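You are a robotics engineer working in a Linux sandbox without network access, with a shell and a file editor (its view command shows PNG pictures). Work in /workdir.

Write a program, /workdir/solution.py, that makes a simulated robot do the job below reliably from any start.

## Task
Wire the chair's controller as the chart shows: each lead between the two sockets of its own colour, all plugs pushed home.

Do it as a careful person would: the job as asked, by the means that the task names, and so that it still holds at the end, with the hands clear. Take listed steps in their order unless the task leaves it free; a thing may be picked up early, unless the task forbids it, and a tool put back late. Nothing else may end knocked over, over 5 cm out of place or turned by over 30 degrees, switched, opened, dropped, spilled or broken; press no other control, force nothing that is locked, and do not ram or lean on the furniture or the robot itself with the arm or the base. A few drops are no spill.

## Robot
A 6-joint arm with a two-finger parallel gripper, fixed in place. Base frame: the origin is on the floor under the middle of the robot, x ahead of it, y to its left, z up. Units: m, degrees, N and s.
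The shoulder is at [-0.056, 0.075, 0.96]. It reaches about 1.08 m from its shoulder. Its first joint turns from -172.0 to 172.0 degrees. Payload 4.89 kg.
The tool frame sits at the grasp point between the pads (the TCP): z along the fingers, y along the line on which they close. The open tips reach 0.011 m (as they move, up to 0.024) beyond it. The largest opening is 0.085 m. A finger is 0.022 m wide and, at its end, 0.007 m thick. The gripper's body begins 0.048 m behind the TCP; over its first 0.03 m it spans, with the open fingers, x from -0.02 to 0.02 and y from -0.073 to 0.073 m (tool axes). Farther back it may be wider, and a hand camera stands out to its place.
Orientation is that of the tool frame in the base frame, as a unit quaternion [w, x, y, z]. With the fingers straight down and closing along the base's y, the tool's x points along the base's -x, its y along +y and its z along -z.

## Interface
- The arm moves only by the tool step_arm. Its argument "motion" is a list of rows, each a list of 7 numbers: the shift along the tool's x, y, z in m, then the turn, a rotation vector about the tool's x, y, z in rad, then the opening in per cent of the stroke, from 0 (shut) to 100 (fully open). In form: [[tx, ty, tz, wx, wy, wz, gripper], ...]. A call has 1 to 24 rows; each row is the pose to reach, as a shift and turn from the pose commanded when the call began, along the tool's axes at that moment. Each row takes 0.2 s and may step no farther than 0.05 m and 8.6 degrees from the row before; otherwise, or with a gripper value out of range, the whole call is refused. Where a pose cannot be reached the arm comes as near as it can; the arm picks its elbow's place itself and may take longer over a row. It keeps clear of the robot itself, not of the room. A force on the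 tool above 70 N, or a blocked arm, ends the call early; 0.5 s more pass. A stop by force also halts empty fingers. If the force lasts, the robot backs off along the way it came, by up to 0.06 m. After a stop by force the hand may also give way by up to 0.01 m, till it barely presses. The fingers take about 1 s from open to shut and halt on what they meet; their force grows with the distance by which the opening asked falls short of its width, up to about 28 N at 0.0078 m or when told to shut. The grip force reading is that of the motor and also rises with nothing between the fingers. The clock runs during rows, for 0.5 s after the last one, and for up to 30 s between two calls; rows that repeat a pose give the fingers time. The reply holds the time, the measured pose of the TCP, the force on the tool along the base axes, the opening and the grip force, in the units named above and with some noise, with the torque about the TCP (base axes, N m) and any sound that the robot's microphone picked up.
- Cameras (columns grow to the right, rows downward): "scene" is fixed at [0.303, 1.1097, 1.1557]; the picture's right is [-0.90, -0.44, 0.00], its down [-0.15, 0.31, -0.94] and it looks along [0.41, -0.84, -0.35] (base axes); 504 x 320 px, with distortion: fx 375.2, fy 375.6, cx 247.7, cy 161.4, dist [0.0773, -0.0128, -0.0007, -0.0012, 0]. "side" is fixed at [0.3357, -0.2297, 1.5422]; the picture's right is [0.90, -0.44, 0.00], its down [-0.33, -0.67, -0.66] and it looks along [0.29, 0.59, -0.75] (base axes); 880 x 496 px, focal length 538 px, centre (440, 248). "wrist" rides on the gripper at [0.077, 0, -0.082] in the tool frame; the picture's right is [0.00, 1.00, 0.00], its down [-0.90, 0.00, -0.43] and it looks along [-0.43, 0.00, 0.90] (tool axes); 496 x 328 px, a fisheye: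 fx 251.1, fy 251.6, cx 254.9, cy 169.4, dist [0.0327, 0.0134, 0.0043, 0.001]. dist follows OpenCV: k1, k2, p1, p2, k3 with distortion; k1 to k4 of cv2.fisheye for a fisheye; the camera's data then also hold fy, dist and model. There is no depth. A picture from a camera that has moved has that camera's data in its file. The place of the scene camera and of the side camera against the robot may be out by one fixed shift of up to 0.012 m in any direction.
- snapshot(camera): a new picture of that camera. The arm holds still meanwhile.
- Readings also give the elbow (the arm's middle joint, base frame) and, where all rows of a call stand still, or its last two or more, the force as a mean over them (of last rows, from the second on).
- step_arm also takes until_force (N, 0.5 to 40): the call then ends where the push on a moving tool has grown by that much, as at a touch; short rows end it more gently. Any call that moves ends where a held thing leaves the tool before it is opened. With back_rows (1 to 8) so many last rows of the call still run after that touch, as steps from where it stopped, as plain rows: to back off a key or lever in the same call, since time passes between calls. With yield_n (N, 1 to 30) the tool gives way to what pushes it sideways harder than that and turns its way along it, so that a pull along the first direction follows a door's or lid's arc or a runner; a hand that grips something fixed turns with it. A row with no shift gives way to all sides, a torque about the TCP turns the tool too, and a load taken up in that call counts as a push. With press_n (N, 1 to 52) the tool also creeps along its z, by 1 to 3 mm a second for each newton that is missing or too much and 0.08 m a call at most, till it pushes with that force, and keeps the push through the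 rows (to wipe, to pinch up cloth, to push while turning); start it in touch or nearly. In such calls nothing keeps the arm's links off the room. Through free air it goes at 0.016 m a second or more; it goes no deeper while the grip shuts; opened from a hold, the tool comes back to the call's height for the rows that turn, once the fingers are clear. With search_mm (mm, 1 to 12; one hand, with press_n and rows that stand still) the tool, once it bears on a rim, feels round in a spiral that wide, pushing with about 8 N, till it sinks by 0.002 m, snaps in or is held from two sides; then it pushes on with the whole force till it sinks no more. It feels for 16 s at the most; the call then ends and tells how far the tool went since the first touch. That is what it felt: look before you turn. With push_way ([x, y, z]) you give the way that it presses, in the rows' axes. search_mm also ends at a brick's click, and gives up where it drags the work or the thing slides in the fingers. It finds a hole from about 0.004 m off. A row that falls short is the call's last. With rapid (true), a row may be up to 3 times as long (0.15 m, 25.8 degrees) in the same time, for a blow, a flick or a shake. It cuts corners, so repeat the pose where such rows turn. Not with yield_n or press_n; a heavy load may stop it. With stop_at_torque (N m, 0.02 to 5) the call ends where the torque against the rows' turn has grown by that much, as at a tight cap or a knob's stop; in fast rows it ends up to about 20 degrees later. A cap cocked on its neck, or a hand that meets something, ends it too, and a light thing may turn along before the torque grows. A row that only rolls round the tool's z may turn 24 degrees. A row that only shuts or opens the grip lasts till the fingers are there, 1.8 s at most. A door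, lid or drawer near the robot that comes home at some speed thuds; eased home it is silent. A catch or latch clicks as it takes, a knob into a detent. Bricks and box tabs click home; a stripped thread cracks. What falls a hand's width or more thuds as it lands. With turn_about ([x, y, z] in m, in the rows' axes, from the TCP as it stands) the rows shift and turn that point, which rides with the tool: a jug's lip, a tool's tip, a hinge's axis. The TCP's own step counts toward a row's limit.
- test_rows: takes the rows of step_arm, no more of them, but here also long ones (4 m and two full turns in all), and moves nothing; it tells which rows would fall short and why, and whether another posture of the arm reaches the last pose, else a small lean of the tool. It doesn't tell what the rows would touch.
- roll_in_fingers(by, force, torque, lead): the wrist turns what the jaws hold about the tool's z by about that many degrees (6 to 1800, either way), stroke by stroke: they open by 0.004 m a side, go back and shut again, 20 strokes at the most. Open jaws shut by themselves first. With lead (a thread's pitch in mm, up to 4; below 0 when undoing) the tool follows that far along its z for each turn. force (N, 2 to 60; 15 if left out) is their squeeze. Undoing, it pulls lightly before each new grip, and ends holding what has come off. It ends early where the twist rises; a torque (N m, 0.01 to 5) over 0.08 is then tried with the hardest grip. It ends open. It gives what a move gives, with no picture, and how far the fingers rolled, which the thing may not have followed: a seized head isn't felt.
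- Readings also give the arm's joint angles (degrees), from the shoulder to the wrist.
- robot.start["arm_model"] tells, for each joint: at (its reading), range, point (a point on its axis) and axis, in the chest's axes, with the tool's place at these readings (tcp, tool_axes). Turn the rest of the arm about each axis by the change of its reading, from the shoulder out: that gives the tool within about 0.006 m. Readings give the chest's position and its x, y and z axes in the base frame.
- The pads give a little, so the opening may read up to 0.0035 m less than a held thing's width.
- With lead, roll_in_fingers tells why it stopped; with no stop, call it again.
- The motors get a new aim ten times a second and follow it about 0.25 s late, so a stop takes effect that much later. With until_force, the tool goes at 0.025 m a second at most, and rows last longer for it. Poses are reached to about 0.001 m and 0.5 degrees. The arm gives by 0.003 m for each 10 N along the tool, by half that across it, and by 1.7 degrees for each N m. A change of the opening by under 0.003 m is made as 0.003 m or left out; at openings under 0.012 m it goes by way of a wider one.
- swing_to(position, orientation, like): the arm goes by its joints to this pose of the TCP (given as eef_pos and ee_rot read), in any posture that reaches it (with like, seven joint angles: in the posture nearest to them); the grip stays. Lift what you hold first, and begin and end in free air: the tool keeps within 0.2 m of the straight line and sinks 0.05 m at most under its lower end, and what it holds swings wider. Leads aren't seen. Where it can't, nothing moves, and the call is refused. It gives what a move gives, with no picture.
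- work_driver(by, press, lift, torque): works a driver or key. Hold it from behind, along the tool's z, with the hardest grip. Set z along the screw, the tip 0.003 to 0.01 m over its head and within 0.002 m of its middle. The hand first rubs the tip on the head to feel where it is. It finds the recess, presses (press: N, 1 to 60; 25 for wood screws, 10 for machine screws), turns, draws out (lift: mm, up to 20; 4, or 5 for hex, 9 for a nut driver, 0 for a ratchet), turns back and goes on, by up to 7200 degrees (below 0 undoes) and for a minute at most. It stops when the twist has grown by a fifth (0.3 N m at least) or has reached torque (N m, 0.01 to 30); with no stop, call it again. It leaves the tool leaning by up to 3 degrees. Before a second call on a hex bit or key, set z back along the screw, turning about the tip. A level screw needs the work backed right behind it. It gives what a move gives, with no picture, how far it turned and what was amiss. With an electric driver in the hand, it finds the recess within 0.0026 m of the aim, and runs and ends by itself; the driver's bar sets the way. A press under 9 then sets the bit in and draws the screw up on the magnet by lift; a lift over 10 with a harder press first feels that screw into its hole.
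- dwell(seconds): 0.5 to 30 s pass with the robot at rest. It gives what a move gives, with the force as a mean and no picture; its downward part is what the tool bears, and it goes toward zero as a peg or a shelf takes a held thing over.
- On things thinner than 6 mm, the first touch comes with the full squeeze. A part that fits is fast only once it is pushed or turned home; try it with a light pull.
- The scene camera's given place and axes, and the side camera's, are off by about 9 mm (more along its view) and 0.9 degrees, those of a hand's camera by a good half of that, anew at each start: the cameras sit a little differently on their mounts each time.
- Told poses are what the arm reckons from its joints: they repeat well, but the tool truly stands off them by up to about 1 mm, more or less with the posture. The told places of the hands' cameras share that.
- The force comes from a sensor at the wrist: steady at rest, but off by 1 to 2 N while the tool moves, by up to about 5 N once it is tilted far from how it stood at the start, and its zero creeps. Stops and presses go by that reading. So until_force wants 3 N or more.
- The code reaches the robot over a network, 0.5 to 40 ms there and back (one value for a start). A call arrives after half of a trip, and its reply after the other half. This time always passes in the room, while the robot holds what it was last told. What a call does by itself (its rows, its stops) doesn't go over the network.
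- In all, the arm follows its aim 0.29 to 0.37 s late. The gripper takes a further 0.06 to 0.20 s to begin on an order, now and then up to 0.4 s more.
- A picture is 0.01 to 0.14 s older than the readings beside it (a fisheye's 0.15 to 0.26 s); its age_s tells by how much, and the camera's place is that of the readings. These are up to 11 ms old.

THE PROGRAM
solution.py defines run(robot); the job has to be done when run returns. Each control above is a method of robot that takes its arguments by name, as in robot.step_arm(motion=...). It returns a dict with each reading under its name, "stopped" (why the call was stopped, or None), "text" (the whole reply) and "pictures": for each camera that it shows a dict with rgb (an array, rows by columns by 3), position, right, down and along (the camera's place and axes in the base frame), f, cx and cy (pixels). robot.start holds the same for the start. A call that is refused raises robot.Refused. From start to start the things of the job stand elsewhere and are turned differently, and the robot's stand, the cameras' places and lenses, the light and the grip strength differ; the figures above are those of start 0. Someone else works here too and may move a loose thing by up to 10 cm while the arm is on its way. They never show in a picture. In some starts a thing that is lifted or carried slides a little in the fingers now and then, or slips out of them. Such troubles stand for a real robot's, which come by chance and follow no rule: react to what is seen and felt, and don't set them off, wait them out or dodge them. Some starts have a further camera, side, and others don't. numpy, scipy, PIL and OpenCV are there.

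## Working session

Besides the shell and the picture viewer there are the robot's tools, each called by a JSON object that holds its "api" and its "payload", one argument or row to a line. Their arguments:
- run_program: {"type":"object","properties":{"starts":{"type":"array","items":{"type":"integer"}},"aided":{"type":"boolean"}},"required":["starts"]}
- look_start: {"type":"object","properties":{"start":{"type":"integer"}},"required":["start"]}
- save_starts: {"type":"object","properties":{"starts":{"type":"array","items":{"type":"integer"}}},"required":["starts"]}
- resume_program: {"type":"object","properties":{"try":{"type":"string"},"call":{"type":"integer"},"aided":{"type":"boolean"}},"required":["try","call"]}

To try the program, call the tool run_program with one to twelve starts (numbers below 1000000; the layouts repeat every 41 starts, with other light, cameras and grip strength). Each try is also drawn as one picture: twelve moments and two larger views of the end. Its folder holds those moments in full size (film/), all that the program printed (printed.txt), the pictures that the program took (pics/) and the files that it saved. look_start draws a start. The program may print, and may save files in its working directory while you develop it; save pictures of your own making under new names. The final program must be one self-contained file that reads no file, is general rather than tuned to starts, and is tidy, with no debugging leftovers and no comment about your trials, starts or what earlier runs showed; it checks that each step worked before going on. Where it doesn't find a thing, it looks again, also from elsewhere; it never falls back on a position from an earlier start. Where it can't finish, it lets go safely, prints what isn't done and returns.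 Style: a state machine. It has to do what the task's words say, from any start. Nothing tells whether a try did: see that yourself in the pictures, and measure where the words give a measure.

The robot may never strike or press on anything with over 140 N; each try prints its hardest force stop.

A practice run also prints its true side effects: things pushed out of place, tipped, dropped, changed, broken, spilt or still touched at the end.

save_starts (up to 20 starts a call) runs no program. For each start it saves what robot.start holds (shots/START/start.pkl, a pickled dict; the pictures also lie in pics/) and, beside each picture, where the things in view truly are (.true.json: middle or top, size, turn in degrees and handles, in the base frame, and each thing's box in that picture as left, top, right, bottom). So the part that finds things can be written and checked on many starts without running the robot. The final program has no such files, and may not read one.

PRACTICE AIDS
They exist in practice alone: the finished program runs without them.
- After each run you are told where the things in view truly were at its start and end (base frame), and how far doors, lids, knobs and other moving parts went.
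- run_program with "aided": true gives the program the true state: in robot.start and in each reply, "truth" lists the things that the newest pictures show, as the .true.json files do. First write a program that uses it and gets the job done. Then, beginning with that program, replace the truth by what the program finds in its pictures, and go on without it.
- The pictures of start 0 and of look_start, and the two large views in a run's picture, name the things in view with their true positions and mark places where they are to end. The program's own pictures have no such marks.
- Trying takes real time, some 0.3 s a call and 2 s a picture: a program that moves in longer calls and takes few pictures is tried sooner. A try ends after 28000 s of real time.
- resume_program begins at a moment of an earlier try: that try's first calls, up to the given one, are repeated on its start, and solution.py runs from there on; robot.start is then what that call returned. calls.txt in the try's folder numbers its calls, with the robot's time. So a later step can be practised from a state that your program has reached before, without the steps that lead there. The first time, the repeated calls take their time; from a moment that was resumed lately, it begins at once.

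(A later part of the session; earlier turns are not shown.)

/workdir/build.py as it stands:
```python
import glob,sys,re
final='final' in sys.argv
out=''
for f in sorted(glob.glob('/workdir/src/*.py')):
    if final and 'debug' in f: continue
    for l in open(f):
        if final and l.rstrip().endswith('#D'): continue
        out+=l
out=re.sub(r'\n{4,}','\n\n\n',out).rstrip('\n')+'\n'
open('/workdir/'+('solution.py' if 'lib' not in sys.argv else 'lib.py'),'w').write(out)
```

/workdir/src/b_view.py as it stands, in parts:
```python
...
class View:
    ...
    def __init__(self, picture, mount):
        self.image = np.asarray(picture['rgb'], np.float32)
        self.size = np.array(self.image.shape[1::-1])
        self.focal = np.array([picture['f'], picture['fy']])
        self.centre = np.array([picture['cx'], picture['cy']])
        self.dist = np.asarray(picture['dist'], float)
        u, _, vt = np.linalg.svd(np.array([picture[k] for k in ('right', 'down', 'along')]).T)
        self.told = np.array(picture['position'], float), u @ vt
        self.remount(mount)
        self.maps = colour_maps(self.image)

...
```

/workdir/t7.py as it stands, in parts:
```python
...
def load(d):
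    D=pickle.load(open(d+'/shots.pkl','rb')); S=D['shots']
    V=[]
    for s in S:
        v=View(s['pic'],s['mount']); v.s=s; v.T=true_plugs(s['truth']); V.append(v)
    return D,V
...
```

```bash
cd /workdir; ls runs/049_start527 runs/049_start527/film; ls runs/049_start527/pics | wc -l; cat t30.py
```

```text
runs/049_start527:
calls.txt
film
film.png
pics
printed.txt
solution.py

runs/049_start527/film:
00_0s.png
01_26s.png
02_61s.png
03_92s.png
04_121s.png
05_183s.png
06_234s.png
07_328s.png
08_411s.png
09_520s.png
10_712s.png
11_761s.png
312
# replay a final-build run from its saved pictures: row, mount and the seat looks
from lib import *
import sys, json, glob, os
from PIL import Image
from devlib import sheet
d=sys.argv[1]
def pic(f):
    p=json.load(open(f[:-4]+'.json')); p['rgb']=np.array(Image.open(f).convert('RGB')); return p
F=sorted(glob.glob(d+'/pics/*_wrist.png'))[1:]
mount=np.zeros(6)
row=Row(sockets_in_line(spot_sockets(View(pic(F[0]),mount),BENCH_GUESS+SOCKET_HEIGHT)))
views=[View(pic(f),mount) for f in F[1:6]]
assert row.collect(views)
views+=[View(pic(f),mount) for f in F[6:10]]
print(row.adjust(views,mount),mount*1e3,row.middle); row.name_colours(views)
ims=[]
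for f in F[10:]:
    v=View(pic(f),mount)
    if abs(v.told[1][2,2]+0.79)>0.12 : continue
    so=min(row.sockets,key=lambda s:abs(s.place[1]-v.told[0][1]))
    if abs(so.place[1]-v.told[0][1])>0.004 or abs(row.before(v.told[0])-0.125)>0.03 or abs(v.told[0][2]-0.92)>0.02: continue
    p=locate_seated(so,v,row)
    print(os.path.basename(f),so.colour,so.place.round(3),p and (round(float(p.score),2),'gap',round(float(row.before(p.place)-SEATED)*1e3,1),'dz',round(float(p.place[2]-so.place[2])*1e3,1),'skew',round(p.heading-row.heading,1),'pitch',round(float(np.degrees(p.axes[2,0])),1)))
    if len(sys.argv)>2 and abs(so.place[1]-float(sys.argv[2]))<0.01:
        c=v.project(so.place-0.012*row.into).round().astype(int); im=v.image[c[1]-45:c[1]+45,c[0]-45:c[0]+45].astype(np.uint8)
        im=cv2.resize(im,None,fx=4,fy=4,interpolation=cv2.INTER_CUBIC); cv2.putText(im,os.path.basename(f)[:3],(3,14),0,0.5,(255,0,255),1); ims.append(im)
if ims: sheet(ims,'tmp/a.png',4,scale=1)
open('tmp/exp_head.py','w').write('PLACES=%r\nSOCKETS=%r\nMOUNT=%r\n'%(row.places.tolist(),[(s.colour,s.place.tolist()) for s in row.sockets],mount.tolist()))
```

View /workdir/runs/049_start527/film.png

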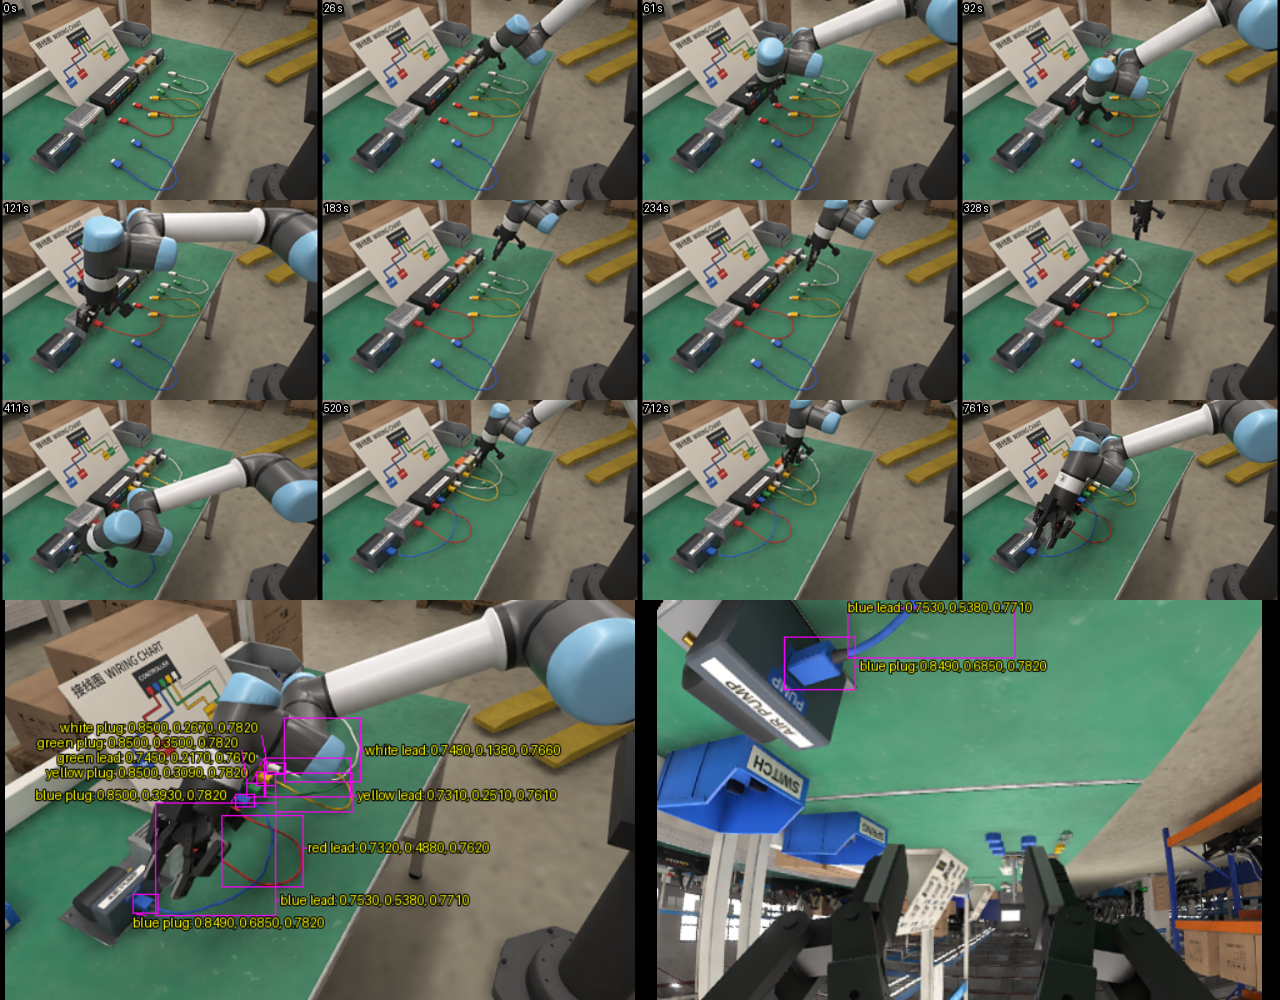

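```bash
cd /workdir && python3 build.py lib >/dev/null 2>&1; cmp solution.py tmp/solution_047.py && echo same; python3 t30.py runs/049_start527 0.685 2>&1 | tail -30; grep -n -i "snap\|pop" runs/049_start527/calls.txt | head -30; sed -n 1,5p runs/049_start527/calls.txt; ls runs/049_start527/pics | tail -6
```

```text
same
Traceback (most recent call last):
  File "/workdir/t30.py", line 13, in <module>
    assert row.collect(views)
           ~~~~~~~~~~~^^^^^^^
AssertionError
2:2 2.9 s snapshot
4:4 6.2 s snapshot
6:6 8.1 s snapshot
8:8 10.0 s snapshot
10:10 11.8 s snapshot
12:12 13.7 s snapshot
14:14 16.6 s snapshot
16:16 20.5 s snapshot
18:18 22.4 s snapshot
20:20 24.3 s snapshot
22:22 26.2 s snapshot
24:24 28.1 s snapshot
26:26 31.7 s snapshot
28:28 34.6 s snapshot
30:30 36.5 s snapshot
32:32 38.4 s snapshot
34:34 40.2 s snapshot
36:36 42.1 s snapshot
38:38 44.8 s snapshot
40:40 48.1 s snapshot
42:42 50.0 s snapshot
44:44 51.8 s snapshot
46:46 53.7 s snapshot
48:48 55.6 s snapshot
50:50 58.1 s snapshot
52:52 61.1 s snapshot
54:54 63.6 s snapshot
56:56 66.3 s snapshot
59:59 71.2 s snapshot
61:61 73.3 s snapshot
1 2.9 s step_arm
2 2.9 s snapshot
3 6.2 s step_arm
4 6.2 s snapshot
5 8.1 s step_arm
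531_wrist.json
531_wrist.png
533_wrist.json
533_wrist.png
535_wrist.json
535_wrist.png
```

```bash
cd /workdir && sed -n 1,2000p src/z_job.py | grep -v '#D' | sed -n 1,420p
```

```text
# ---------------------------------------------------------------- the job

class Job:
    """The state machine: each state is a method that returns the next state, or None at the end.

    Once:               survey > measure
    For each plug:      scan > choose > approach > take > carry > align > insert > push > release > inspect
    At the end:         check_all > finish
    An awkward plug:    pull_out or follow_cord > hoist; roll_over
    After trouble:      withdraw, put_down, lost, regrip, press; give_up after too many setbacks
    """

    MOST_SETBACKS = 60

    # Passes over the bench: the stops along the row, and how far before and above the sockets.
    SWEEPS = (((-0.3, -0.1, 0.1, 0.3), 0.125, 0.17),
              ((-0.42, -0.14, 0.14, 0.42), 0.23, 0.15),
              ((-0.36, -0.18, 0, 0.18, 0.36), 0.04, 0.11))

    def __init__(self, robot):
        self.arm = Arm(robot)
        self.row = None
        self.scene = self.socket = self.plug = self.cord = self.grasp = self.hold = None
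        self.way_back = []
        self.slant = self.pushes = self.setbacks = 0
        self.lookouts = [((0.57, 0.28, 0.97), 35), ((0.50, 0.15, 0.97), 40), ((0.55, 0.45, 0.97), 35),
                         ((0.62, 0.25, 1.00), 25), ((0.42, 0.25, 0.95), 45)]

    def run(self):
        state = self.survey
        try:
            while state:
                state = state()
        except self.arm.robot.Refused:
            self.give_up()

    @property
    def high(self):
        """The height at which the fingertips pass over everything."""
        return self.row.bench + UNIT_HEIGHT + 0.02

    def survey(self):
        """Find the row of sockets from afar, trying one lookout after another."""
        if not self.lookouts:
            return self.give_up
        place, lean = self.lookouts.pop(0)
        self.arm.move(np.array(place), hand(0, lean))
        places = sockets_in_line(spot_sockets(self.arm.look(), BENCH_GUESS + SOCKET_HEIGHT))
        if len(places) < 5:
            return self.survey
        self.row = Row(places)
        return self.measure

    def measure(self):
        """See the sockets from close by and from several sides: their exact places and their colours."""
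        arm, row = self.arm, self.row
        middle = np.median(row.along(row.places))
        views = []
        for across in (0.30, 0.15, 0, -0.15, -0.30):
            arm.move(row.point(middle + across, 0.055, 0.075), hand(row.heading, 40))
            views.append(arm.look())
        if not row.collect(views):
            return self.survey
        middle = np.median(row.along(row.places))
        for across, before, above, yaw, lean in ((-0.07, 0.05, 0.075, 40, 30), (0.07, 0.05, 0.075, -40, 30),
                                                 (0, 0.06, 0.095, 0, 62), (0, 0.05, 0.075, 0, 5)):
            arm.move(row.point(middle + across, before, above), hand(row.heading + yaw, lean))
            views.append(arm.look())
        misfit = row.adjust(views, arm.mount)
        if misfit > 0.5 or not row.name_colours(views):
            return self.survey
        return self.scan

    def overview(self, stops, before, above):
        """Pictures of the bench from above, at these stops along the row."""
        arm, row = self.arm, self.row
        arm.rise(self.high)
        arm.opening = STROKE
        middle = np.mean([row.along(socket.place) for socket in (row.sockets[0], row.sockets[-1])])
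        views = []
        for across in sorted(middle + np.array(stops), reverse=bool(row.along(arm.place) > middle)):
            arm.travel(*arm.within_reach(row.point(across, before, above), row.heading, 0), self.high)
            views.append(arm.look())
        return views

    def scan(self):
        """Find the loose plugs; look again from elsewhere while some are missing."""
        row = self.row
        empty = sum(not socket.filled for socket in row.sockets)
        if self.arm.tugged:             # plugs that were home may have come loose
            self.arm.tugged = False
            for socket in row.sockets:
                socket.latched = min(socket.latched, 1)
            return self.check_all
        if not empty:
            return self.check_all
        views = []
        for sweep in self.SWEEPS:
            views += self.overview(*sweep)
            self.scene = Scene(row, self.arm.reach, views)
            if len(self.scene.plugs) == empty:
                break
        return self.choose

    def choose(self):
        """Pick the next plug: one that is free, and whose cord will not come to lie on others."""
        row, scene = self.row, self.scene
        options = []
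        for rank, colour in enumerate(next_colours(scene.plugs, row)):
            plugs = sorted((p for p in scene.plugs if p.colour == colour), key=lambda p: row.along(p.place))
            sockets = [s for s in row.sockets if s.colour == colour and not s.filled]
            if len(sockets) == 1 and not plugs:
                options.append((1.5 * rank + 0.7 * sockets[0].tries - BLOCKED, None, sockets[0], None))
            if len(plugs) < len(sockets):
                sockets.sort(key=lambda s: sum(np.linalg.norm(s.place - p.place) for p in plugs))
            for plug, socket, outward in zip(plugs, sockets, (-1, 1)):
                grasp = scene.plug_grasp(plug, socket)
                cost = min(grasp.cost, BLOCKED) if grasp else BLOCKED
                if len(sockets) == 1:
                    cost -= BLOCKED
                else:
                    cost += 2 * ramp(outward * (row.along(plug.place) - row.along(socket.place)), 0.0, 0.1)
                    cost += 2 * (len(plugs) == 1)
                options.append((cost + 1.5 * rank + 0.7 * socket.tries, plug, socket, grasp))
        if not options:
            self.socket = next(socket for socket in row.sockets if not socket.filled)
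            return self.retry('was not found', self.check_all, weight=9)
        _, self.plug, self.socket, self.grasp = min(options, key=lambda option: option[0])
        return self.approach if self.plug else self.follow_cord

    def retry(self, why, state=None, weight=1):
        """Report and count a setback; go on with this state or with a fresh look at the bench."""
        print(f'A {self.socket.colour} plug {why}.')
        self.socket.tries += 1
        self.setbacks += weight
        return self.give_up if self.setbacks > self.MOST_SETBACKS else state or self.scan

    def approach(self):
        """Look at the plug from close by, and settle how to take it."""
        arm, scene, plug = self.arm, self.scene, self.plug
        arm.opening = 0.05
        if self.grasp:
            arm.travel(self.grasp.place + 0.062 * UP - 0.012 * plug.axes[:, 0], self.grasp.axes, self.high)
        else:
            facing = np.clip(wrapped(plug.heading - self.row.heading), -60, 60)
            over = np.array([*(plug.place - 0.025 * self.row.into)[:2], self.high + 0.012])
            arm.travel(*arm.within_reach(over, self.row.heading + facing, 10), self.high)
        view = arm.look()
        seen = locate_loose(plug, view, scene.views, self.row)
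        moved = not seen or (np.linalg.norm(seen.place - plug.place) > 0.006
                             and seen.place[2] < self.row.bench + LYING + 0.002)
        if moved and self.socket.doubts < 2:
            self.socket.doubts += 1
            return self.retry('is not where it was seen')
        self.socket.doubts = 0
        if not seen:
            return self.follow_cord if self.other_socket.filled else self.pull_out
        scene.plugs[scene.plugs.index(plug)] = self.plug = seen
        scene.add(view)
        self.grasp = grasp = scene.plug_grasp(seen, self.socket)
        if not grasp or grasp.cost - grasp.cover >= BLOCKED or self.socket.misses >= 2:
            return self.pull_out
        if grasp.cost >= BLOCKED:
            grasp.entry = scene.way_in(seen, grasp)
        return self.pull_out if grasp.entry is None else self.take

    @property
    def other_socket(self):
        return next(s for s in self.row.sockets if s.colour == self.socket.colour and s is not self.socket)

    def follow_cord(self):
        """Find a plug that cannot be made out by following the cord from the lead's seated end."""
        row = self.row
        if self.plug:
            self.scene = Scene(row, self.arm.reach, [view for sweep in self.SWEEPS for view in self.overview(*sweep)])
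        self.cord = trace_cord(seated_plug(self.other_socket, row), CORD_LENGTH, self.scene.views, row)[::-1]
        self.plug = plug_at_end(self.socket.colour, self.cord)
        self.scene.plugs = [plug for plug in self.scene.plugs if plug.colour != self.socket.colour]
        if np.linalg.norm(self.plug.place - self.socket.place) < 0.025 and self.socket.misses < 2:
            self.socket.misses += 1
            return self.retry('seems to be at its socket already', self.inspect)
        return self.hoist

    def descend(self, grasp):
        """Bring the open fingers to a grasp by way of its entry, feeling the way; by how much they fell short."""
        arm = self.arm
        arm.opening = grasp.opening
        above = grasp.place + grasp.entry + 0.055 * grasp.up
        over = above + max(arm.place[2] - above[2] - 0.005, 0) * UP
        way = [grasp.entry, grasp.entry * UP] if grasp.entry.any() else []
        if arm.move(over, grasp.axes, rest=2) and arm.move(above, grasp.axes, rest=2):
            for shift in way + [0.0]:
                if not arm.move(grasp.place + shift, grasp.axes, until_force=5):
                    break
        return np.linalg.norm(arm.place - grasp.place)

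    def let_go(self, opening=PICK_OPENING + 0.002):
        """Open the fingers just enough, draw them back from the units' front, and rise."""
        arm = self.arm
        arm.grip(max(opening, arm.width))
        if self.row.before(arm.tip) < 0.025:
            arm.shift(-0.008 * self.row.into, rest=0)
        arm.shift(0.05 * UP, step=0.02)

    def pull_out(self):
        """Find the cord of a plug that the fingers cannot get at."""
        self.cord = trace_cord(self.plug, 0.135, self.scene.views, self.row)
        return self.hoist

    def hoist(self):
        """Lift the plug by its cord and lay it down in the open."""
        arm, scene = self.arm, self.scene
        self.socket.misses = 0
        grasp = scene.cord_grasp(self.plug, self.cord, self.socket.tries)
        if not grasp:
            return self.retry('cannot be got at, nor can its cord')
        way = scene.way_out(self.plug, grasp)
        if self.descend(grasp) < 0.007:
            arm.grip(0.0)
            if 0.001 < arm.width < 0.012:
                for pose in way:
                    if not arm.tow(*pose):
                        arm.tow(grasp.place + (arm.place - grasp.place) * [0.6, 0.6, 0] + 0.005 * UP, grasp.axes)
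                        break
        self.let_go(CORD_OPENING)
        return self.retry('lay awkwardly and had to be moved by its cord')

    def take(self):
        """Grip the plug by its flanks."""
        arm = self.arm
        if self.descend(self.grasp) < 0.007:
            arm.grip(0.0)
            if abs(arm.width - PLUG_WIDTH) < 0.002:
                self.hold = Hold(self.plug, arm.place, arm.axes).centred()
                self.pushes = 0
                return self.carry
            if abs(arm.width - PLUG_HEIGHT) < 0.002:
                return self.roll_over
        self.let_go()
        self.socket.misses += 1
        return self.retry('was missed by the fingers')

    def roll_over(self):
        """Tip a plug that lies on its side onto its face."""
        arm = self.arm
        arm.tow(arm.place + 0.02 * UP, arm.axes)
        arm.tow(*self.scene.way_over(self.plug, self.grasp))
        arm.grip(PICK_OPENING)
        arm.shift(-0.03 * arm.axes[:, 2])
        self.let_go()
        self.socket.misses += 1
        return self.retry('lay on its side and had to be tipped over')

    @property
    def held(self):
        """The plug in the fingers, where it is now."""
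        return self.hold.plug(self.arm.place, self.arm.axes)

    @property
    def holding(self):
        return self.arm.width > PLUG_WIDTH - 0.004

    @property
    def gap(self):
        """How far the held plug is from home."""
        return self.row.before(self.held.place) - SEATED

    def at_socket(self, gap, above=0.0):
        """The tool's pose that holds the plug in line with its socket, so far from home."""
        nose = self.socket.place + (NOSE_DEPTH - gap) * self.row.into + above * UP
        return self.hold.nose_pose(nose, self.row.heading + self.slant)

    def carry(self):
        """Bring the plug before its socket, over the leads that are already in."""
        arm, plug = self.arm, self.plug
        out = self.grasp.entry * [1, 1, 0]
        if not out.any() and self.scene.over_nose(plug) > 0.2:
            out = -0.035 * unit(plug.axes[:, 0] * [1, 1, 0])
        if out.any():                   # it is first drawn out from under a cord, just off the bench
            arm.shift(0.003 * UP, rest=0)
        place = self.held.place + out
        lifted = np.array([*(place - 0.008 * self.row.into)[:2], self.socket.place[2] + 0.025])
        poses = [self.hold.tool_pose(point, self.held.axes) for point in (place, lifted)]
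        self.way_back, self.slant = [], 0
        for pose in poses + [self.at_socket(0.028, 0.025), self.at_socket(0.017)]:
            free = np.linalg.norm(arm.place - pose[0]) < 0.002 or arm.tow(*pose)
            if not self.holding:
                return self.lost
            if not free:
                return self.put_down
            self.way_back.insert(0, pose)
        return self.align

    def align(self):
        """See how the plug sits in the fingers, and line it up with the socket."""
        arm = self.arm
        self.hold.centred()
        seen = locate_held(self.held, arm.look(), arm.width)
        if not seen:
            arm.tow(*self.at_socket(0.028, 0.015))
            seen = locate_held(self.held, arm.look(), arm.width)
        if seen:
            self.hold = Hold(seen, arm.place, arm.axes)
        self.slant = self.scene.slant_for(self.hold, self.socket, SLANT + 1)
        if self.slant is None:
            return self.put_down
        arm.move(*self.at_socket(0.015), rest=2)
        return self.insert if self.holding else self.lost

    def insert(self):
        """Feel the nose into the socket."""
        arm = self.arm
        self.pushes += 1
        arm.snapped = False
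        arm.move(*self.at_socket(-0.002), until_force=12)
        if self.holding and self.gap > NOSE_IN and self.pushes > 1:
            arm.send([(arm.place, arm.axes)] * 4, press_n=9, search_mm=4, push_way=(self.row.into @ arm.axes).tolist())
            if self.holding and not arm.snapped:
                nose = self.held.points(np.array([NOSE[1, 0], 0, 0]))
                arm.move(*self.hold.nose_pose(nose - 0.002 * self.row.into, self.row.heading + self.slant))
        if not self.holding:
            return self.lost
        return self.push if self.gap <= NOSE_IN else self.withdraw

    def push(self):
        """Push the plug firmly against its stop, till it goes no farther; it snaps shortly before."""
        arm, first = self.arm, self.gap
        for force in (32, 20, 20):
            gap = self.gap
            arm.shift((gap + 0.011) * self.row.into, until_force=force)
            if not (self.holding and arm.stopped) or gap - self.gap < 0.0015:
                break
        if not self.holding:
            return self.lost
        if arm.snapped or self.socket.latched or self.slant or (self.pushes > 2 and self.gap < HOME_GAP):
            return self.release
        if self.gap < 0:                # all the way without a snap: the fingers slid along the plug
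            self.hold.offset -= (first - self.gap) * self.hold.axes[:, 0]
        return self.withdraw

    def withdraw(self):
        """Back out after a push that did not get home."""
        self.arm.shift((self.gap - 0.017) * self.row.into, until_force=22)
        if not self.holding:
            return self.lost
        if self.gap < 0.005:
            return self.release
        return self.align if self.pushes < 4 else self.put_down

    def put_down(self):
        """Lay the plug back where it came from, to take it afresh."""
        arm = self.arm
        for pose in self.way_back[:-1]:
            if not arm.tow(*pose):
                break
        arm.shift((self.row.bench + LYING - self.held.place[2]) * UP, until_force=4)
        self.let_go()
        self.socket.misses += 1
        return self.retry('was put down, to be taken afresh')

    def lost(self):
        """The plug has left the fingers."""
        self.let_go()
        near = np.linalg.norm(self.arm.place - self.socket.place) < 0.1
        return self.retry('has left the fingers', self.inspect if near else self.scan)

    def release(self):
        """Ease the push, let go and rise clear."""
        arm, row = self.arm, self.row
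        push = -arm.force @ row.into
        if push > 4:
            arm.shift(-(push - 2) * 0.00016 * row.into)
        self.let_go()
        self.socket.pushed()
        self.socket.misses = 0
        return self.inspect

    def look_from(self, socket, offset, yaw):
        """The plug in this socket as seen with the hand so far off it and so turned; or None."""
        arm, row = self.arm, self.row
        arm.opening = 0.05
        arm.travel(*arm.within_reach(socket.place + offset, row.heading + yaw, 12), self.high - 0.015)
        return locate_seated(socket, arm.look(), row)

    def look_at(self, socket):
        """The plug in this socket, looked for from up to three sides; or None.

        Its gap is taken from a view across it, for from behind a sag looks like a gap."""
        row = self.row
        for yaw in (0, 30, -30):
            seen = self.look_from(socket, 0.075 * UP - 0.035 * turn('z', yaw) @ row.into, yaw)
            if seen or not socket.latched:
                break
        if not seen:
            socket.latched = 0
            return None
        side = 1 if row.along(socket.place) > row.along(self.arm.reach.base) else -1
        across = self.look_from(socket, row.axes @ [-0.012, 0.02 * side, 0.08], 80 * side) or seen
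        socket.gap = min(socket.gap, row.before(across.place) - SEATED)
        return seen.moved(((across.place - seen.place) @ row.into) * row.into)

    def is_home(self, plug, socket):
        """A plug is home if it was pushed till it latched, has not crept out since and shows neither gap nor skew.

        Each further push settles doubts."""
        if not plug or not socket.latched:
            return False
        gap = self.row.before(plug.place) - SEATED
        return (abs(gap) < min(socket.latched, 2) * HOME_GAP and gap - socket.gap < (1 + socket.latched) / 2 * CREEP
                and abs(plug.heading - self.row.heading) < socket.latched * HOME_SKEW)

    def inspect(self):
        """See whether the plug is home; one that sticks out is gripped again."""
        self.plug = self.look_at(self.socket)
        self.socket.filled = self.is_home(self.plug, self.socket)
        if self.socket.filled:
            return self.scan
        return self.retry('is not home', self.regrip if self.plug and self.socket.misses < 2 else self.scan)

    def regrip(self):
```

```bash
cd /workdir && ls runs/049_start527/pics | grep png | tr '\n' ' '; echo; sed -n 420,520p <(grep -v '#D' src/z_job.py); grep -n "HOME_GAP\|HOME_SKEW\|^CREEP\|^SEATED\|^SLANT" src/a_base.py
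```

```text
000_scene.png 000_side.png 000_wrist.png 002_wrist.png 005_wrist.png 007_wrist.png 009_wrist.png 012_wrist.png 014_wrist.png 016_wrist.png 019_wrist.png 021_wrist.png 023_wrist.png 026_wrist.png 028_wrist.png 031_wrist.png 033_wrist.png 035_wrist.png 038_wrist.png 040_wrist.png 042_wrist.png 045_wrist.png 047_wrist.png 050_wrist.png 052_wrist.png 054_wrist.png 057_wrist.png 059_wrist.png 062_wrist.png 064_wrist.png 067_wrist.png 070_wrist.png 073_wrist.png 075_wrist.png 077_wrist.png 081_wrist.png 091_wrist.png 102_wrist.png 104_wrist.png 107_wrist.png 109_wrist.png 111_wrist.png 113_wrist.png 117_wrist.png 127_wrist.png 137_wrist.png 139_wrist.png 143_wrist.png 145_wrist.png 147_wrist.png 149_wrist.png 153_wrist.png 162_wrist.png 172_wrist.png 174_wrist.png 178_wrist.png 180_wrist.png 182_wrist.png 184_wrist.png 188_wrist.png 198_wrist.png 208_wrist.png 210_wrist.png 213_wrist.png 215_wrist.png 218_wrist.png 220_wrist.png 223_wrist.png 233_wrist.png 237_wrist.png 247_wrist.png 249_wrist.png 253_wrist.png 255_wrist.png 257_wrist.png 259_wrist.png 262_wrist.png 274_wrist.png 284_wrist.png 286_wrist.png 289_wrist.png 292_wrist.png 294_wrist.png 296_wrist.png 299_wrist.png 308_wrist.png 317_wrist.png 319_wrist.png 321_wrist.png 323_wrist.png 326_wrist.png 328_wrist.png 331_wrist.png 342_wrist.png 350_wrist.png 352_wrist.png 354_wrist.png 356_wrist.png 358_wrist.png 360_wrist.png 364_wrist.png 377_wrist.png 387_wrist.png 389_wrist.png 392_wrist.png 394_wrist.png 396_wrist.png 398_wrist.png 402_wrist.png 415_wrist.png 424_wrist.png 426_wrist.png 428_wrist.png 430_wrist.png 432_wrist.png 434_wrist.png 445_wrist.png 447_wrist.png 449_wrist.png 451_wrist.png 453_wrist.png 455_wrist.png 458_wrist.png 460_wrist.png 462_wrist.png 464_wrist.png 466_wrist.png 468_wrist.png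 470_wrist.png 472_wrist.png 474_wrist.png 476_wrist.png 478_wrist.png 481_wrist.png 491_wrist.png 493_wrist.png 495_wrist.png 497_wrist.png 499_wrist.png 501_wrist.png 504_wrist.png 506_wrist.png 508_wrist.png 510_wrist.png 512_wrist.png 514_wrist.png 516_wrist.png 518_wrist.png 520_wrist.png 522_wrist.png 524_wrist.png 526_wrist.png 529_wrist.png 531_wrist.png 533_wrist.png 535_wrist.png 
    def regrip(self):
        """Take hold of a plug that sticks in its socket."""
        arm, row = self.arm, self.row
        plug = Plug(self.plug.colour, self.socket.place - row.before(self.plug.place) * row.into, row.axes)
        underside = plug.place[2] - LYING
        opening = PICK_OPENING + 0.0008 * min(abs(self.plug.heading - row.heading), 12)
        grasps = (Grasp(plug.place - 0.007 * row.into, hand(row.heading, lean), underside + 0.001, opening)
                  for lean in LEANS)
        grasp = next((g for g in grasps if self.scene.spare_at(Hold(plug, g.place, g.axes), self.socket) > 0.015), None)
        if not grasp:
            return self.press
        if self.descend(grasp) < 0.005:
            arm.grip(0.0)
            if abs(arm.width - PLUG_WIDTH) < 0.002:
                self.hold = Hold(plug, arm.place, arm.axes).centred()
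                self.pushes, self.slant = 1, 0
                self.way_back = [self.at_socket(gap) for gap in (0.03, 0.09, 0.09)]
                arm.snapped = False
                return self.push
        self.socket.misses += 1
        return self.lost

    def press(self):
        """Push on the back of a plug that is too far off to be gripped, with a fingertip at each side of its boot."""
        arm, row = self.arm, self.row
        axes = hand(row.heading, 45)
        foremost = -FINGER_WIDTH / 2 * axes[:, 0]
        gap = row.before(self.plug.place) - SEATED
        tip = self.socket.place + (BODY[0, 0] - SEATED - gap - 0.006) * row.into - foremost
        grasp = Grasp(tip, axes, tip[2] - foremost[2], PICK_OPENING)
        if self.descend(grasp) < 0.005:
            arm.grip(BOOT_OPENING)
            if gap > 0.003:             # it sags, so its back is eased upward
                arm.shift((gap + 0.008) * (row.into + 0.2 * UP), until_force=30)
            arm.shift((row.before(arm.tip) - row.before(tip) + gap + 0.015) * row.into, until_force=30)
            self.socket.pushed()
            arm.shift((row.before(arm.tip) - row.before(tip)) * row.into)
        self.let_go()
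        self.socket.misses += 1
        return self.inspect

    def check_all(self):
        """Look at every socket once more."""
        for socket in self.row.sockets:
            seen = self.look_at(socket)
            if socket.filled and not seen:
                print(f'A {socket.colour} plug is no longer seen in its socket.')
            socket.filled = self.is_home(seen, socket)
            if seen and not socket.filled:
                self.socket = socket
                return self.retry('may have come loose', self.inspect)
        return self.finish if all(socket.filled for socket in self.row.sockets) else self.scan

    def retreat(self):
        """Take the hand up and back, clear of the work."""
        self.arm.opening = max(self.arm.opening, 0.05)
        self.arm.shift((self.high + 0.05 - self.arm.tip[2]) * UP - 0.08 * self.row.into)

    def finish(self):
        self.retreat()
        print('All leads are wired.')

    def give_up(self):
        """Set down whatever is held, rise clear and tell what is left to do."""
        if not (self.row and self.row.sockets):
            print('Not done: the sockets were not found, so no lead is wired.')
            return
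        if self.arm.opening == 0:
            self.arm.shift((self.row.bench - self.arm.tip[2]) * UP, until_force=4)
            self.let_go()
        self.retreat()
        left = [socket.colour for socket in self.row.sockets if not socket.filled]
        print('Not done: no plug is surely home in these sockets:', ', '.join(left))


def run(robot):
    Job(robot).run()
35:SEATED = 0.010                # its middle stands this far before the front when it is home
38:HOME_GAP = 0.0015             # a gap that the camera can tell from none
39:HOME_SKEW = 2                 # and such a skew, in degrees
40:CREEP = 0.0007                # a change of the gap that it can tell
```

```bash
cd /workdir && cat > t38.py <<'E'
import sys,json,glob,os,numpy as np,cv2
from PIL import Image
d=sys.argv[1]; P=np.array(list(map(float,sys.argv[2:5])))
ims=[]
for f in sorted(glob.glob(d+'/pics/*_wrist.png')):
    j=json.load(open(f[:-4]+'.json'))
    R=np.array([j['right'],j['down'],j['along']]); q=R@(P-np.array(j['position']))
    if q[2]<0.02 or np.linalg.norm(q)>0.22: continue
    K=np.array([[j['f'],0,j['cx']],[0,j.get('fy',j['f']),j['cy']],[0,0,1]],float)
    uv=cv2.fisheye.projectPoints(q.reshape(1,1,3),np.zeros(3),np.zeros(3),K,np.array(j['dist'],float))[0].ravel()
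    im=np.array(Image.open(f).convert('RGB')); c=uv.round().astype(int)
    im=cv2.copyMakeBorder(im,200,200,200,200,0); c+=200
    cr=im[c[1]-55:c[1]+55,c[0]-55:c[0]+55]
    if cr.shape[:2]!=(110,110): continue
    cr=cv2.resize(cr,None,fx=3.5,fy=3.5,interpolation=cv2.INTER_CUBIC); cv2.putText(cr,os.path.basename(f)[:3],(3,14),0,0.5,(255,0,255),1); ims.append(cr)
ims=ims[-8:]
while len(ims)%4: ims.append(ims[0]*0)
Image.fromarray(np.vstack([np.hstack(ims[i:i+4]) for i in range(0,len(ims),4)])).save('tmp/a.png')
E
python3 t38.py runs/049_start527 0.855 0.685 0.782
```

```text
(no output)
```

View /workdir/tmp/a.png

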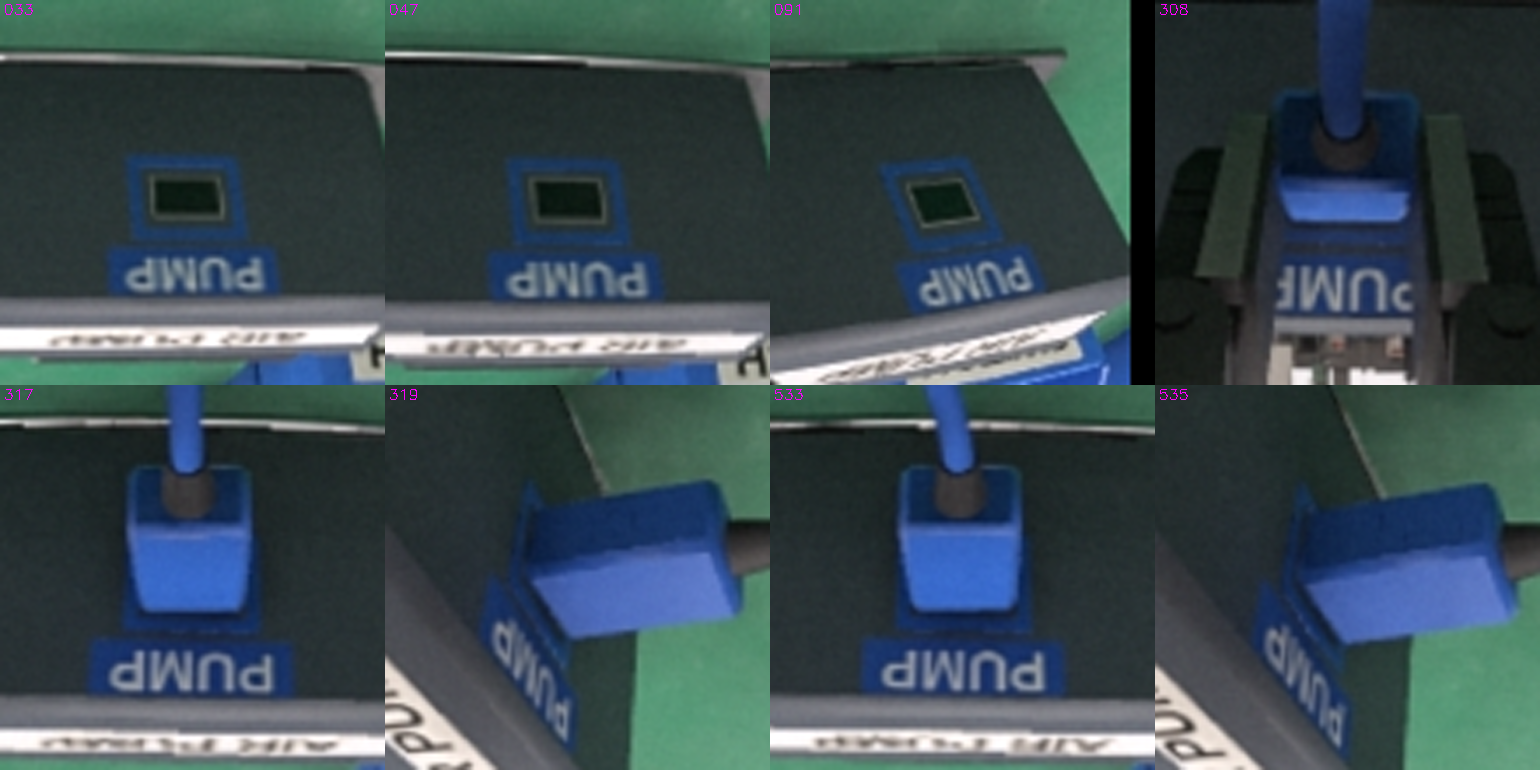

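```bash
cd /workdir && cat src/c_sockets.py | grep -v '#D'
```

```text
# ---------------------------------------------------------------- sockets

# Shares of red, green and blue in the frames' inks.
FRAME_INKS = {'red': (0.53, 0.26, 0.21), 'blue': (0.16, 0.31, 0.53), 'yellow': (0.45, 0.41, 0.14),
              'green': (0.21, 0.53, 0.26), 'white': (0.32, 0.35, 0.33)}


def socket_template(step, rim):
    """Zero-mean pattern of a socket's frame, and the band that it covers: the frame and a rim."""
    width, height, stroke = FRAME
    nu, nv = int((width / 2 + rim) / step) + 1, int((height / 2 + rim) / step) + 1
    u, v = np.meshgrid(np.arange(-nu, nu + 1) * step, np.arange(-nv, nv + 1) * step)
    out = np.maximum(abs(u) - width / 2, abs(v) - height / 2)
    ink = np.clip((stroke / 2 - abs(out + stroke / 2)) / step + 0.5, 0, 1)
    ink = cv2.GaussianBlur(np.maximum(ink, 0.8 * (v > LABEL_FOOT)), (0, 0), 0.7)
    band = np.clip(np.minimum(rim - out, out + stroke + 0.0013) / step + 0.5, 0, 1)
    pattern = (ink - (ink * band).sum() / band.sum()) * band
    return (pattern / np.linalg.norm(pattern)).astype(np.float32), band.astype(np.float32)


def match_front(view, middle, across, spans, step, rim=0.004):
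    """Match the socket's print on an upright plane, within +-spans of the point middle.

    Returns the contrast and the correlation for each place tried, and these places."""
    pattern, band = socket_template(step, rim)
    half_v, half_u = (n // 2 for n in pattern.shape)
    nu, nv = int(spans[0] / step) + half_u, int(spans[1] / step) + half_v
    u, v = np.meshgrid(np.arange(-nu, nu + 1) * step, np.arange(-nv, nv + 1) * step)
    points = middle + u[..., None] * across + v[..., None] * UP
    pixels = view.project(points)
    front = view.sample(view.image, pixels, cv2.INTER_CUBIC) - 100
    front = 1.6 * front - front.mean(-1, keepdims=True)  # hue counts for more than brightness

    def correlate(image, kernel):
        return cv2.matchTemplate(np.ascontiguousarray(image), kernel, cv2.TM_CCORR)

    contrast = np.sqrt(sum(correlate(front[..., k], pattern) ** 2 for k in range(3)))
    spread = correlate((front ** 2).sum(-1), band) - sum(
        correlate(front[..., k], band) ** 2 for k in range(3)) / band.sum()
    whole = correlate(1 - view.inside(pixels).astype(np.float32), band) < 0.5
    score = whole * contrast / np.sqrt(np.maximum(spread, 0) + 30 * band.sum())
    return contrast, score, points[half_v:-half_v, half_u:-half_u]


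def spot_sockets(view, height):
    """Rough places of all that looks like a socket at this height, the best first."""
    spots = []
    for ahead in np.arange(0.15, 0.62, 0.012):
        middle = np.array([view.place[0] + ahead, view.place[1], height])
        _, score, points = match_front(view, middle, np.array([0.0, 1.0, 0.0]),
                                       (min(1.7 * ahead, 0.65), 0.006), 0.0013)
        peaks = (score > 0.62) & (score == ndimage.maximum_filter(score, (21, 21)))
        spots += zip(score[peaks], points[peaks])
    kept = []
    for score, point in sorted(spots, key=lambda s: -s[0]):
        point = view.place + (point - view.place) * (height - view.place[2]) / (point[2] - view.place[2])
        if all(np.linalg.norm(point - other) > 0.03 for _, other in kept):
            kept.append((score, point))
    return kept


def sockets_in_line(spots):
    """The places of those spots that make the best straight row facing the robot."""
    scores = np.array([s for s, _ in spots])
    points = np.array([p for _, p in spots]).reshape(-1, 3)
    best = np.zeros(len(spots), bool)
    for a, b in itertools.combinations(points[:12], 2):
        way = unit(b - a)
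        near = abs((points - a) @ np.cross(way, UP)) < 0.008
        if abs(way[1]) > 0.85 and (scores[near] ** 3).sum() > (scores[best] ** 3).sum():
            best = near
    return points[best]


class Socket:
    """A socket, and how the work on it has gone so far."""

    def __init__(self, colour, place):
        self.colour, self.place = colour, place
        self.filled = False
        self.tries = 0        # setbacks of any kind
        self.doubts = 0       # close looks that did not find the plug where it was expected
        self.misses = 0       # grasps of the plug that were of no use
        self.latched = 0      # firm pushes since it latched
        self.gap = np.inf     # the least gap that was seen since the last of them

    def pushed(self):
        self.latched += 1
        self.gap = np.inf


class Row:
    """The upright front of the row of units and the sockets in it."""

    def __init__(self, places):
        self.places = places
        self.sockets = []
        self.align()

    def align(self):
        self.middle = self.places.mean(0)
        slope = np.polyfit(self.places[:, 1], self.places[:, 0], 1)[0]
        self.into = unit(np.array([1.0, -slope, 0.0]))
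        self.across = np.cross(UP, self.into)
        self.heading = heading_of(self.into)
        self.axes = turn('z', self.heading)
        self.bench = self.middle[2] - SOCKET_HEIGHT

    def point(self, across=0.0, before=0.0, above=0.0):
        return self.middle + across * self.across - before * self.into + above * UP

    def before(self, points):
        """Distance of points in front of the units."""
        return (self.middle - points) @ self.into

    def along(self, points):
        return (points - self.middle) @ self.across

    def collect(self, views):
        """Take as sockets what these close views show of them, at the depth where they agree."""
        scores, eyes, sights, owners = [], [], [], []
        for k, view in enumerate(views):
            spots = []
            for depth in np.arange(-0.03, 0.031, 0.01):
                middle = self.point(self.along(view.place), depth)
                _, score, points = match_front(view, middle, self.across, (0.17, 0.012), 0.001)
                peaks = (score > 0.6) & (score == ndimage.maximum_filter(score, (35, 35)))
                spots += zip(score[peaks], unit(points[peaks] - view.place))
            kept = []
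            for score, sight in sorted(spots, key=lambda s: -s[0]):
                if all(np.linalg.norm(sight - other) > 0.1 for other in kept):
                    kept.append(sight)
                    scores.append(score), eyes.append(view.place), sights.append(sight), owners.append(k)
        if not scores:
            return False
        scores, eyes, sights, owners = map(np.array, (scores, eyes, sights, owners))

        def hits(depth):
            return eyes + sights * ((self.before(eyes) - depth) / (sights @ self.into))[:, None]

        def agreement(depth):
            gaps = np.linalg.norm(hits(depth)[:, None] - hits(depth), axis=-1)
            return (np.exp(-(gaps / 0.004) ** 2) * (owners[:, None] != owners)) @ scores ** 2

        depth = max(np.arange(-0.04, 0.04, 0.001), key=lambda d: agreement(d) @ scores ** 2)
        merit, points = scores ** 2 + agreement(depth), hits(depth)
        level = np.median(points[np.argsort(-merit)[:9], 2])
        places = []
        for k in np.argsort(-merit):
            if abs(points[k, 2] - level) < 0.004 and all(np.linalg.norm(points[k] - p) > 0.03 for p in places):
                places.append(points[k])
        if len(places) < 2 * len(COLOURS):
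            return False
        self.places = np.array(places)
        self.align()
        return True

    def find_frame(self, view, place, span):
        """The exact middle of a frame near this place, or None."""
        sight = place - view.place
        if np.linalg.norm(sight) > 0.3 or unit(sight) @ self.into < 0.5:
            return None
        step = 0.00025 if span < 0.004 else 0.0005
        contrast, score, points = match_front(view, place, self.across, (span, span), step, 0.0014)
        fit = contrast * (score > 0.9 * score.max())
        j, i = np.unravel_index(fit.argmax(), fit.shape)
        if score[j, i] < 0.6 or not (0 < j < fit.shape[0] - 1 and 0 < i < fit.shape[1] - 1):
            return None

        def vertex(a, b, c):
            return step * np.clip(0.5 * (a - c) / min(a + c - 2 * b, -1e-6), -1, 1)

        return (points[j, i] + vertex(*contrast[j, i - 1:i + 2]) * self.across
                + vertex(*contrast[j - 1:j + 2, i]) * UP)

    def adjust(self, views, mount):
        """Fit the sockets' places and the camera's mount (changed in place) to all views.

        Returns the typical misfit in pixels."""
        for span in (0.012, 0.006, 0.002):
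            found = [[self.find_frame(view, place, span) for place in self.places] for view in views]
            real = np.any([[f is not None for f in frames] for frames in found], axis=0)
            seen = []
            for view, frames in zip(views, found):
                frames = list(itertools.compress(frames, real))
                which = [k for k, f in enumerate(frames) if f is not None]
                if which:
                    seen.append((view, which, view.project(np.array([frames[k] for k in which]))))
            if len(seen) < 4 or real.sum() < 2 * len(COLOURS):
                return np.inf
            self.places = self.places[real]

            def misfit(x):
                places = x[6:].reshape(-1, 3)
                errors = []
                for view, which, pixels in seen:
                    view.remount(x[:6])
                    errors.append((view.project(places[which]) - pixels).ravel())
                line = np.polyval(np.polyfit(places[:, 1], places[:, 0], 1), places[:, 1])
                return np.concatenate(errors + [(places[:, 0] - line) / 0.001, x[:3] / 0.02, x[3:6] / 0.03,
                                                (places[:, 2] - places[:, 2].mean()) / 0.001])

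            fit = least_squares(misfit, np.r_[mount, self.places.ravel()], loss='soft_l1', f_scale=0.5,
                                x_scale=0.001, max_nfev=25)
            mount[:] = fit.x[:6]
            for view in views:
                view.remount(mount)
            self.places = fit.x[6:].reshape(-1, 3)
            self.align()
        return float(np.median(abs(fit.fun[:2 * sum(len(which) for _, which, _ in seen)])))

    def name_colours(self, views):
        """Give each colour the two sockets whose frames match it best; False if one is doubtful."""
        width, height, stroke = FRAME
        run = np.linspace(-0.007, 0.007, 8)[:, None]
        ring = np.concatenate([run * UP + side * (width - stroke) / 2 * self.across for side in (-1, 1)]
                              + [run * self.across + side * (height - stroke) / 2 * UP for side in (-1, 1)])
        inks = []
        for place in self.places:
            near = sorted(views, key=lambda v: np.linalg.norm(v.place - place))
            view = next((v for v in near if self.find_frame(v, place, 0.002) is not None), near[0])
            inks.append(np.median(view.sample(view.image, view.project(place + ring[None]))[0], 0))
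        shares = np.array(inks) / np.sum(inks, axis=1, keepdims=True)
        wanted = [colour for colour in COLOURS for _ in range(2)]
        misfit = np.linalg.norm(shares[:, None] - [FRAME_INKS[colour] for colour in wanted], axis=-1)
        chosen, named = linear_sum_assignment(misfit)
        self.sockets = [Socket(wanted[n], self.places[k]) for k, n in zip(chosen, named)]
        self.sockets.sort(key=lambda socket: self.along(socket.place))
        return misfit[chosen, named].max() < 0.17
```

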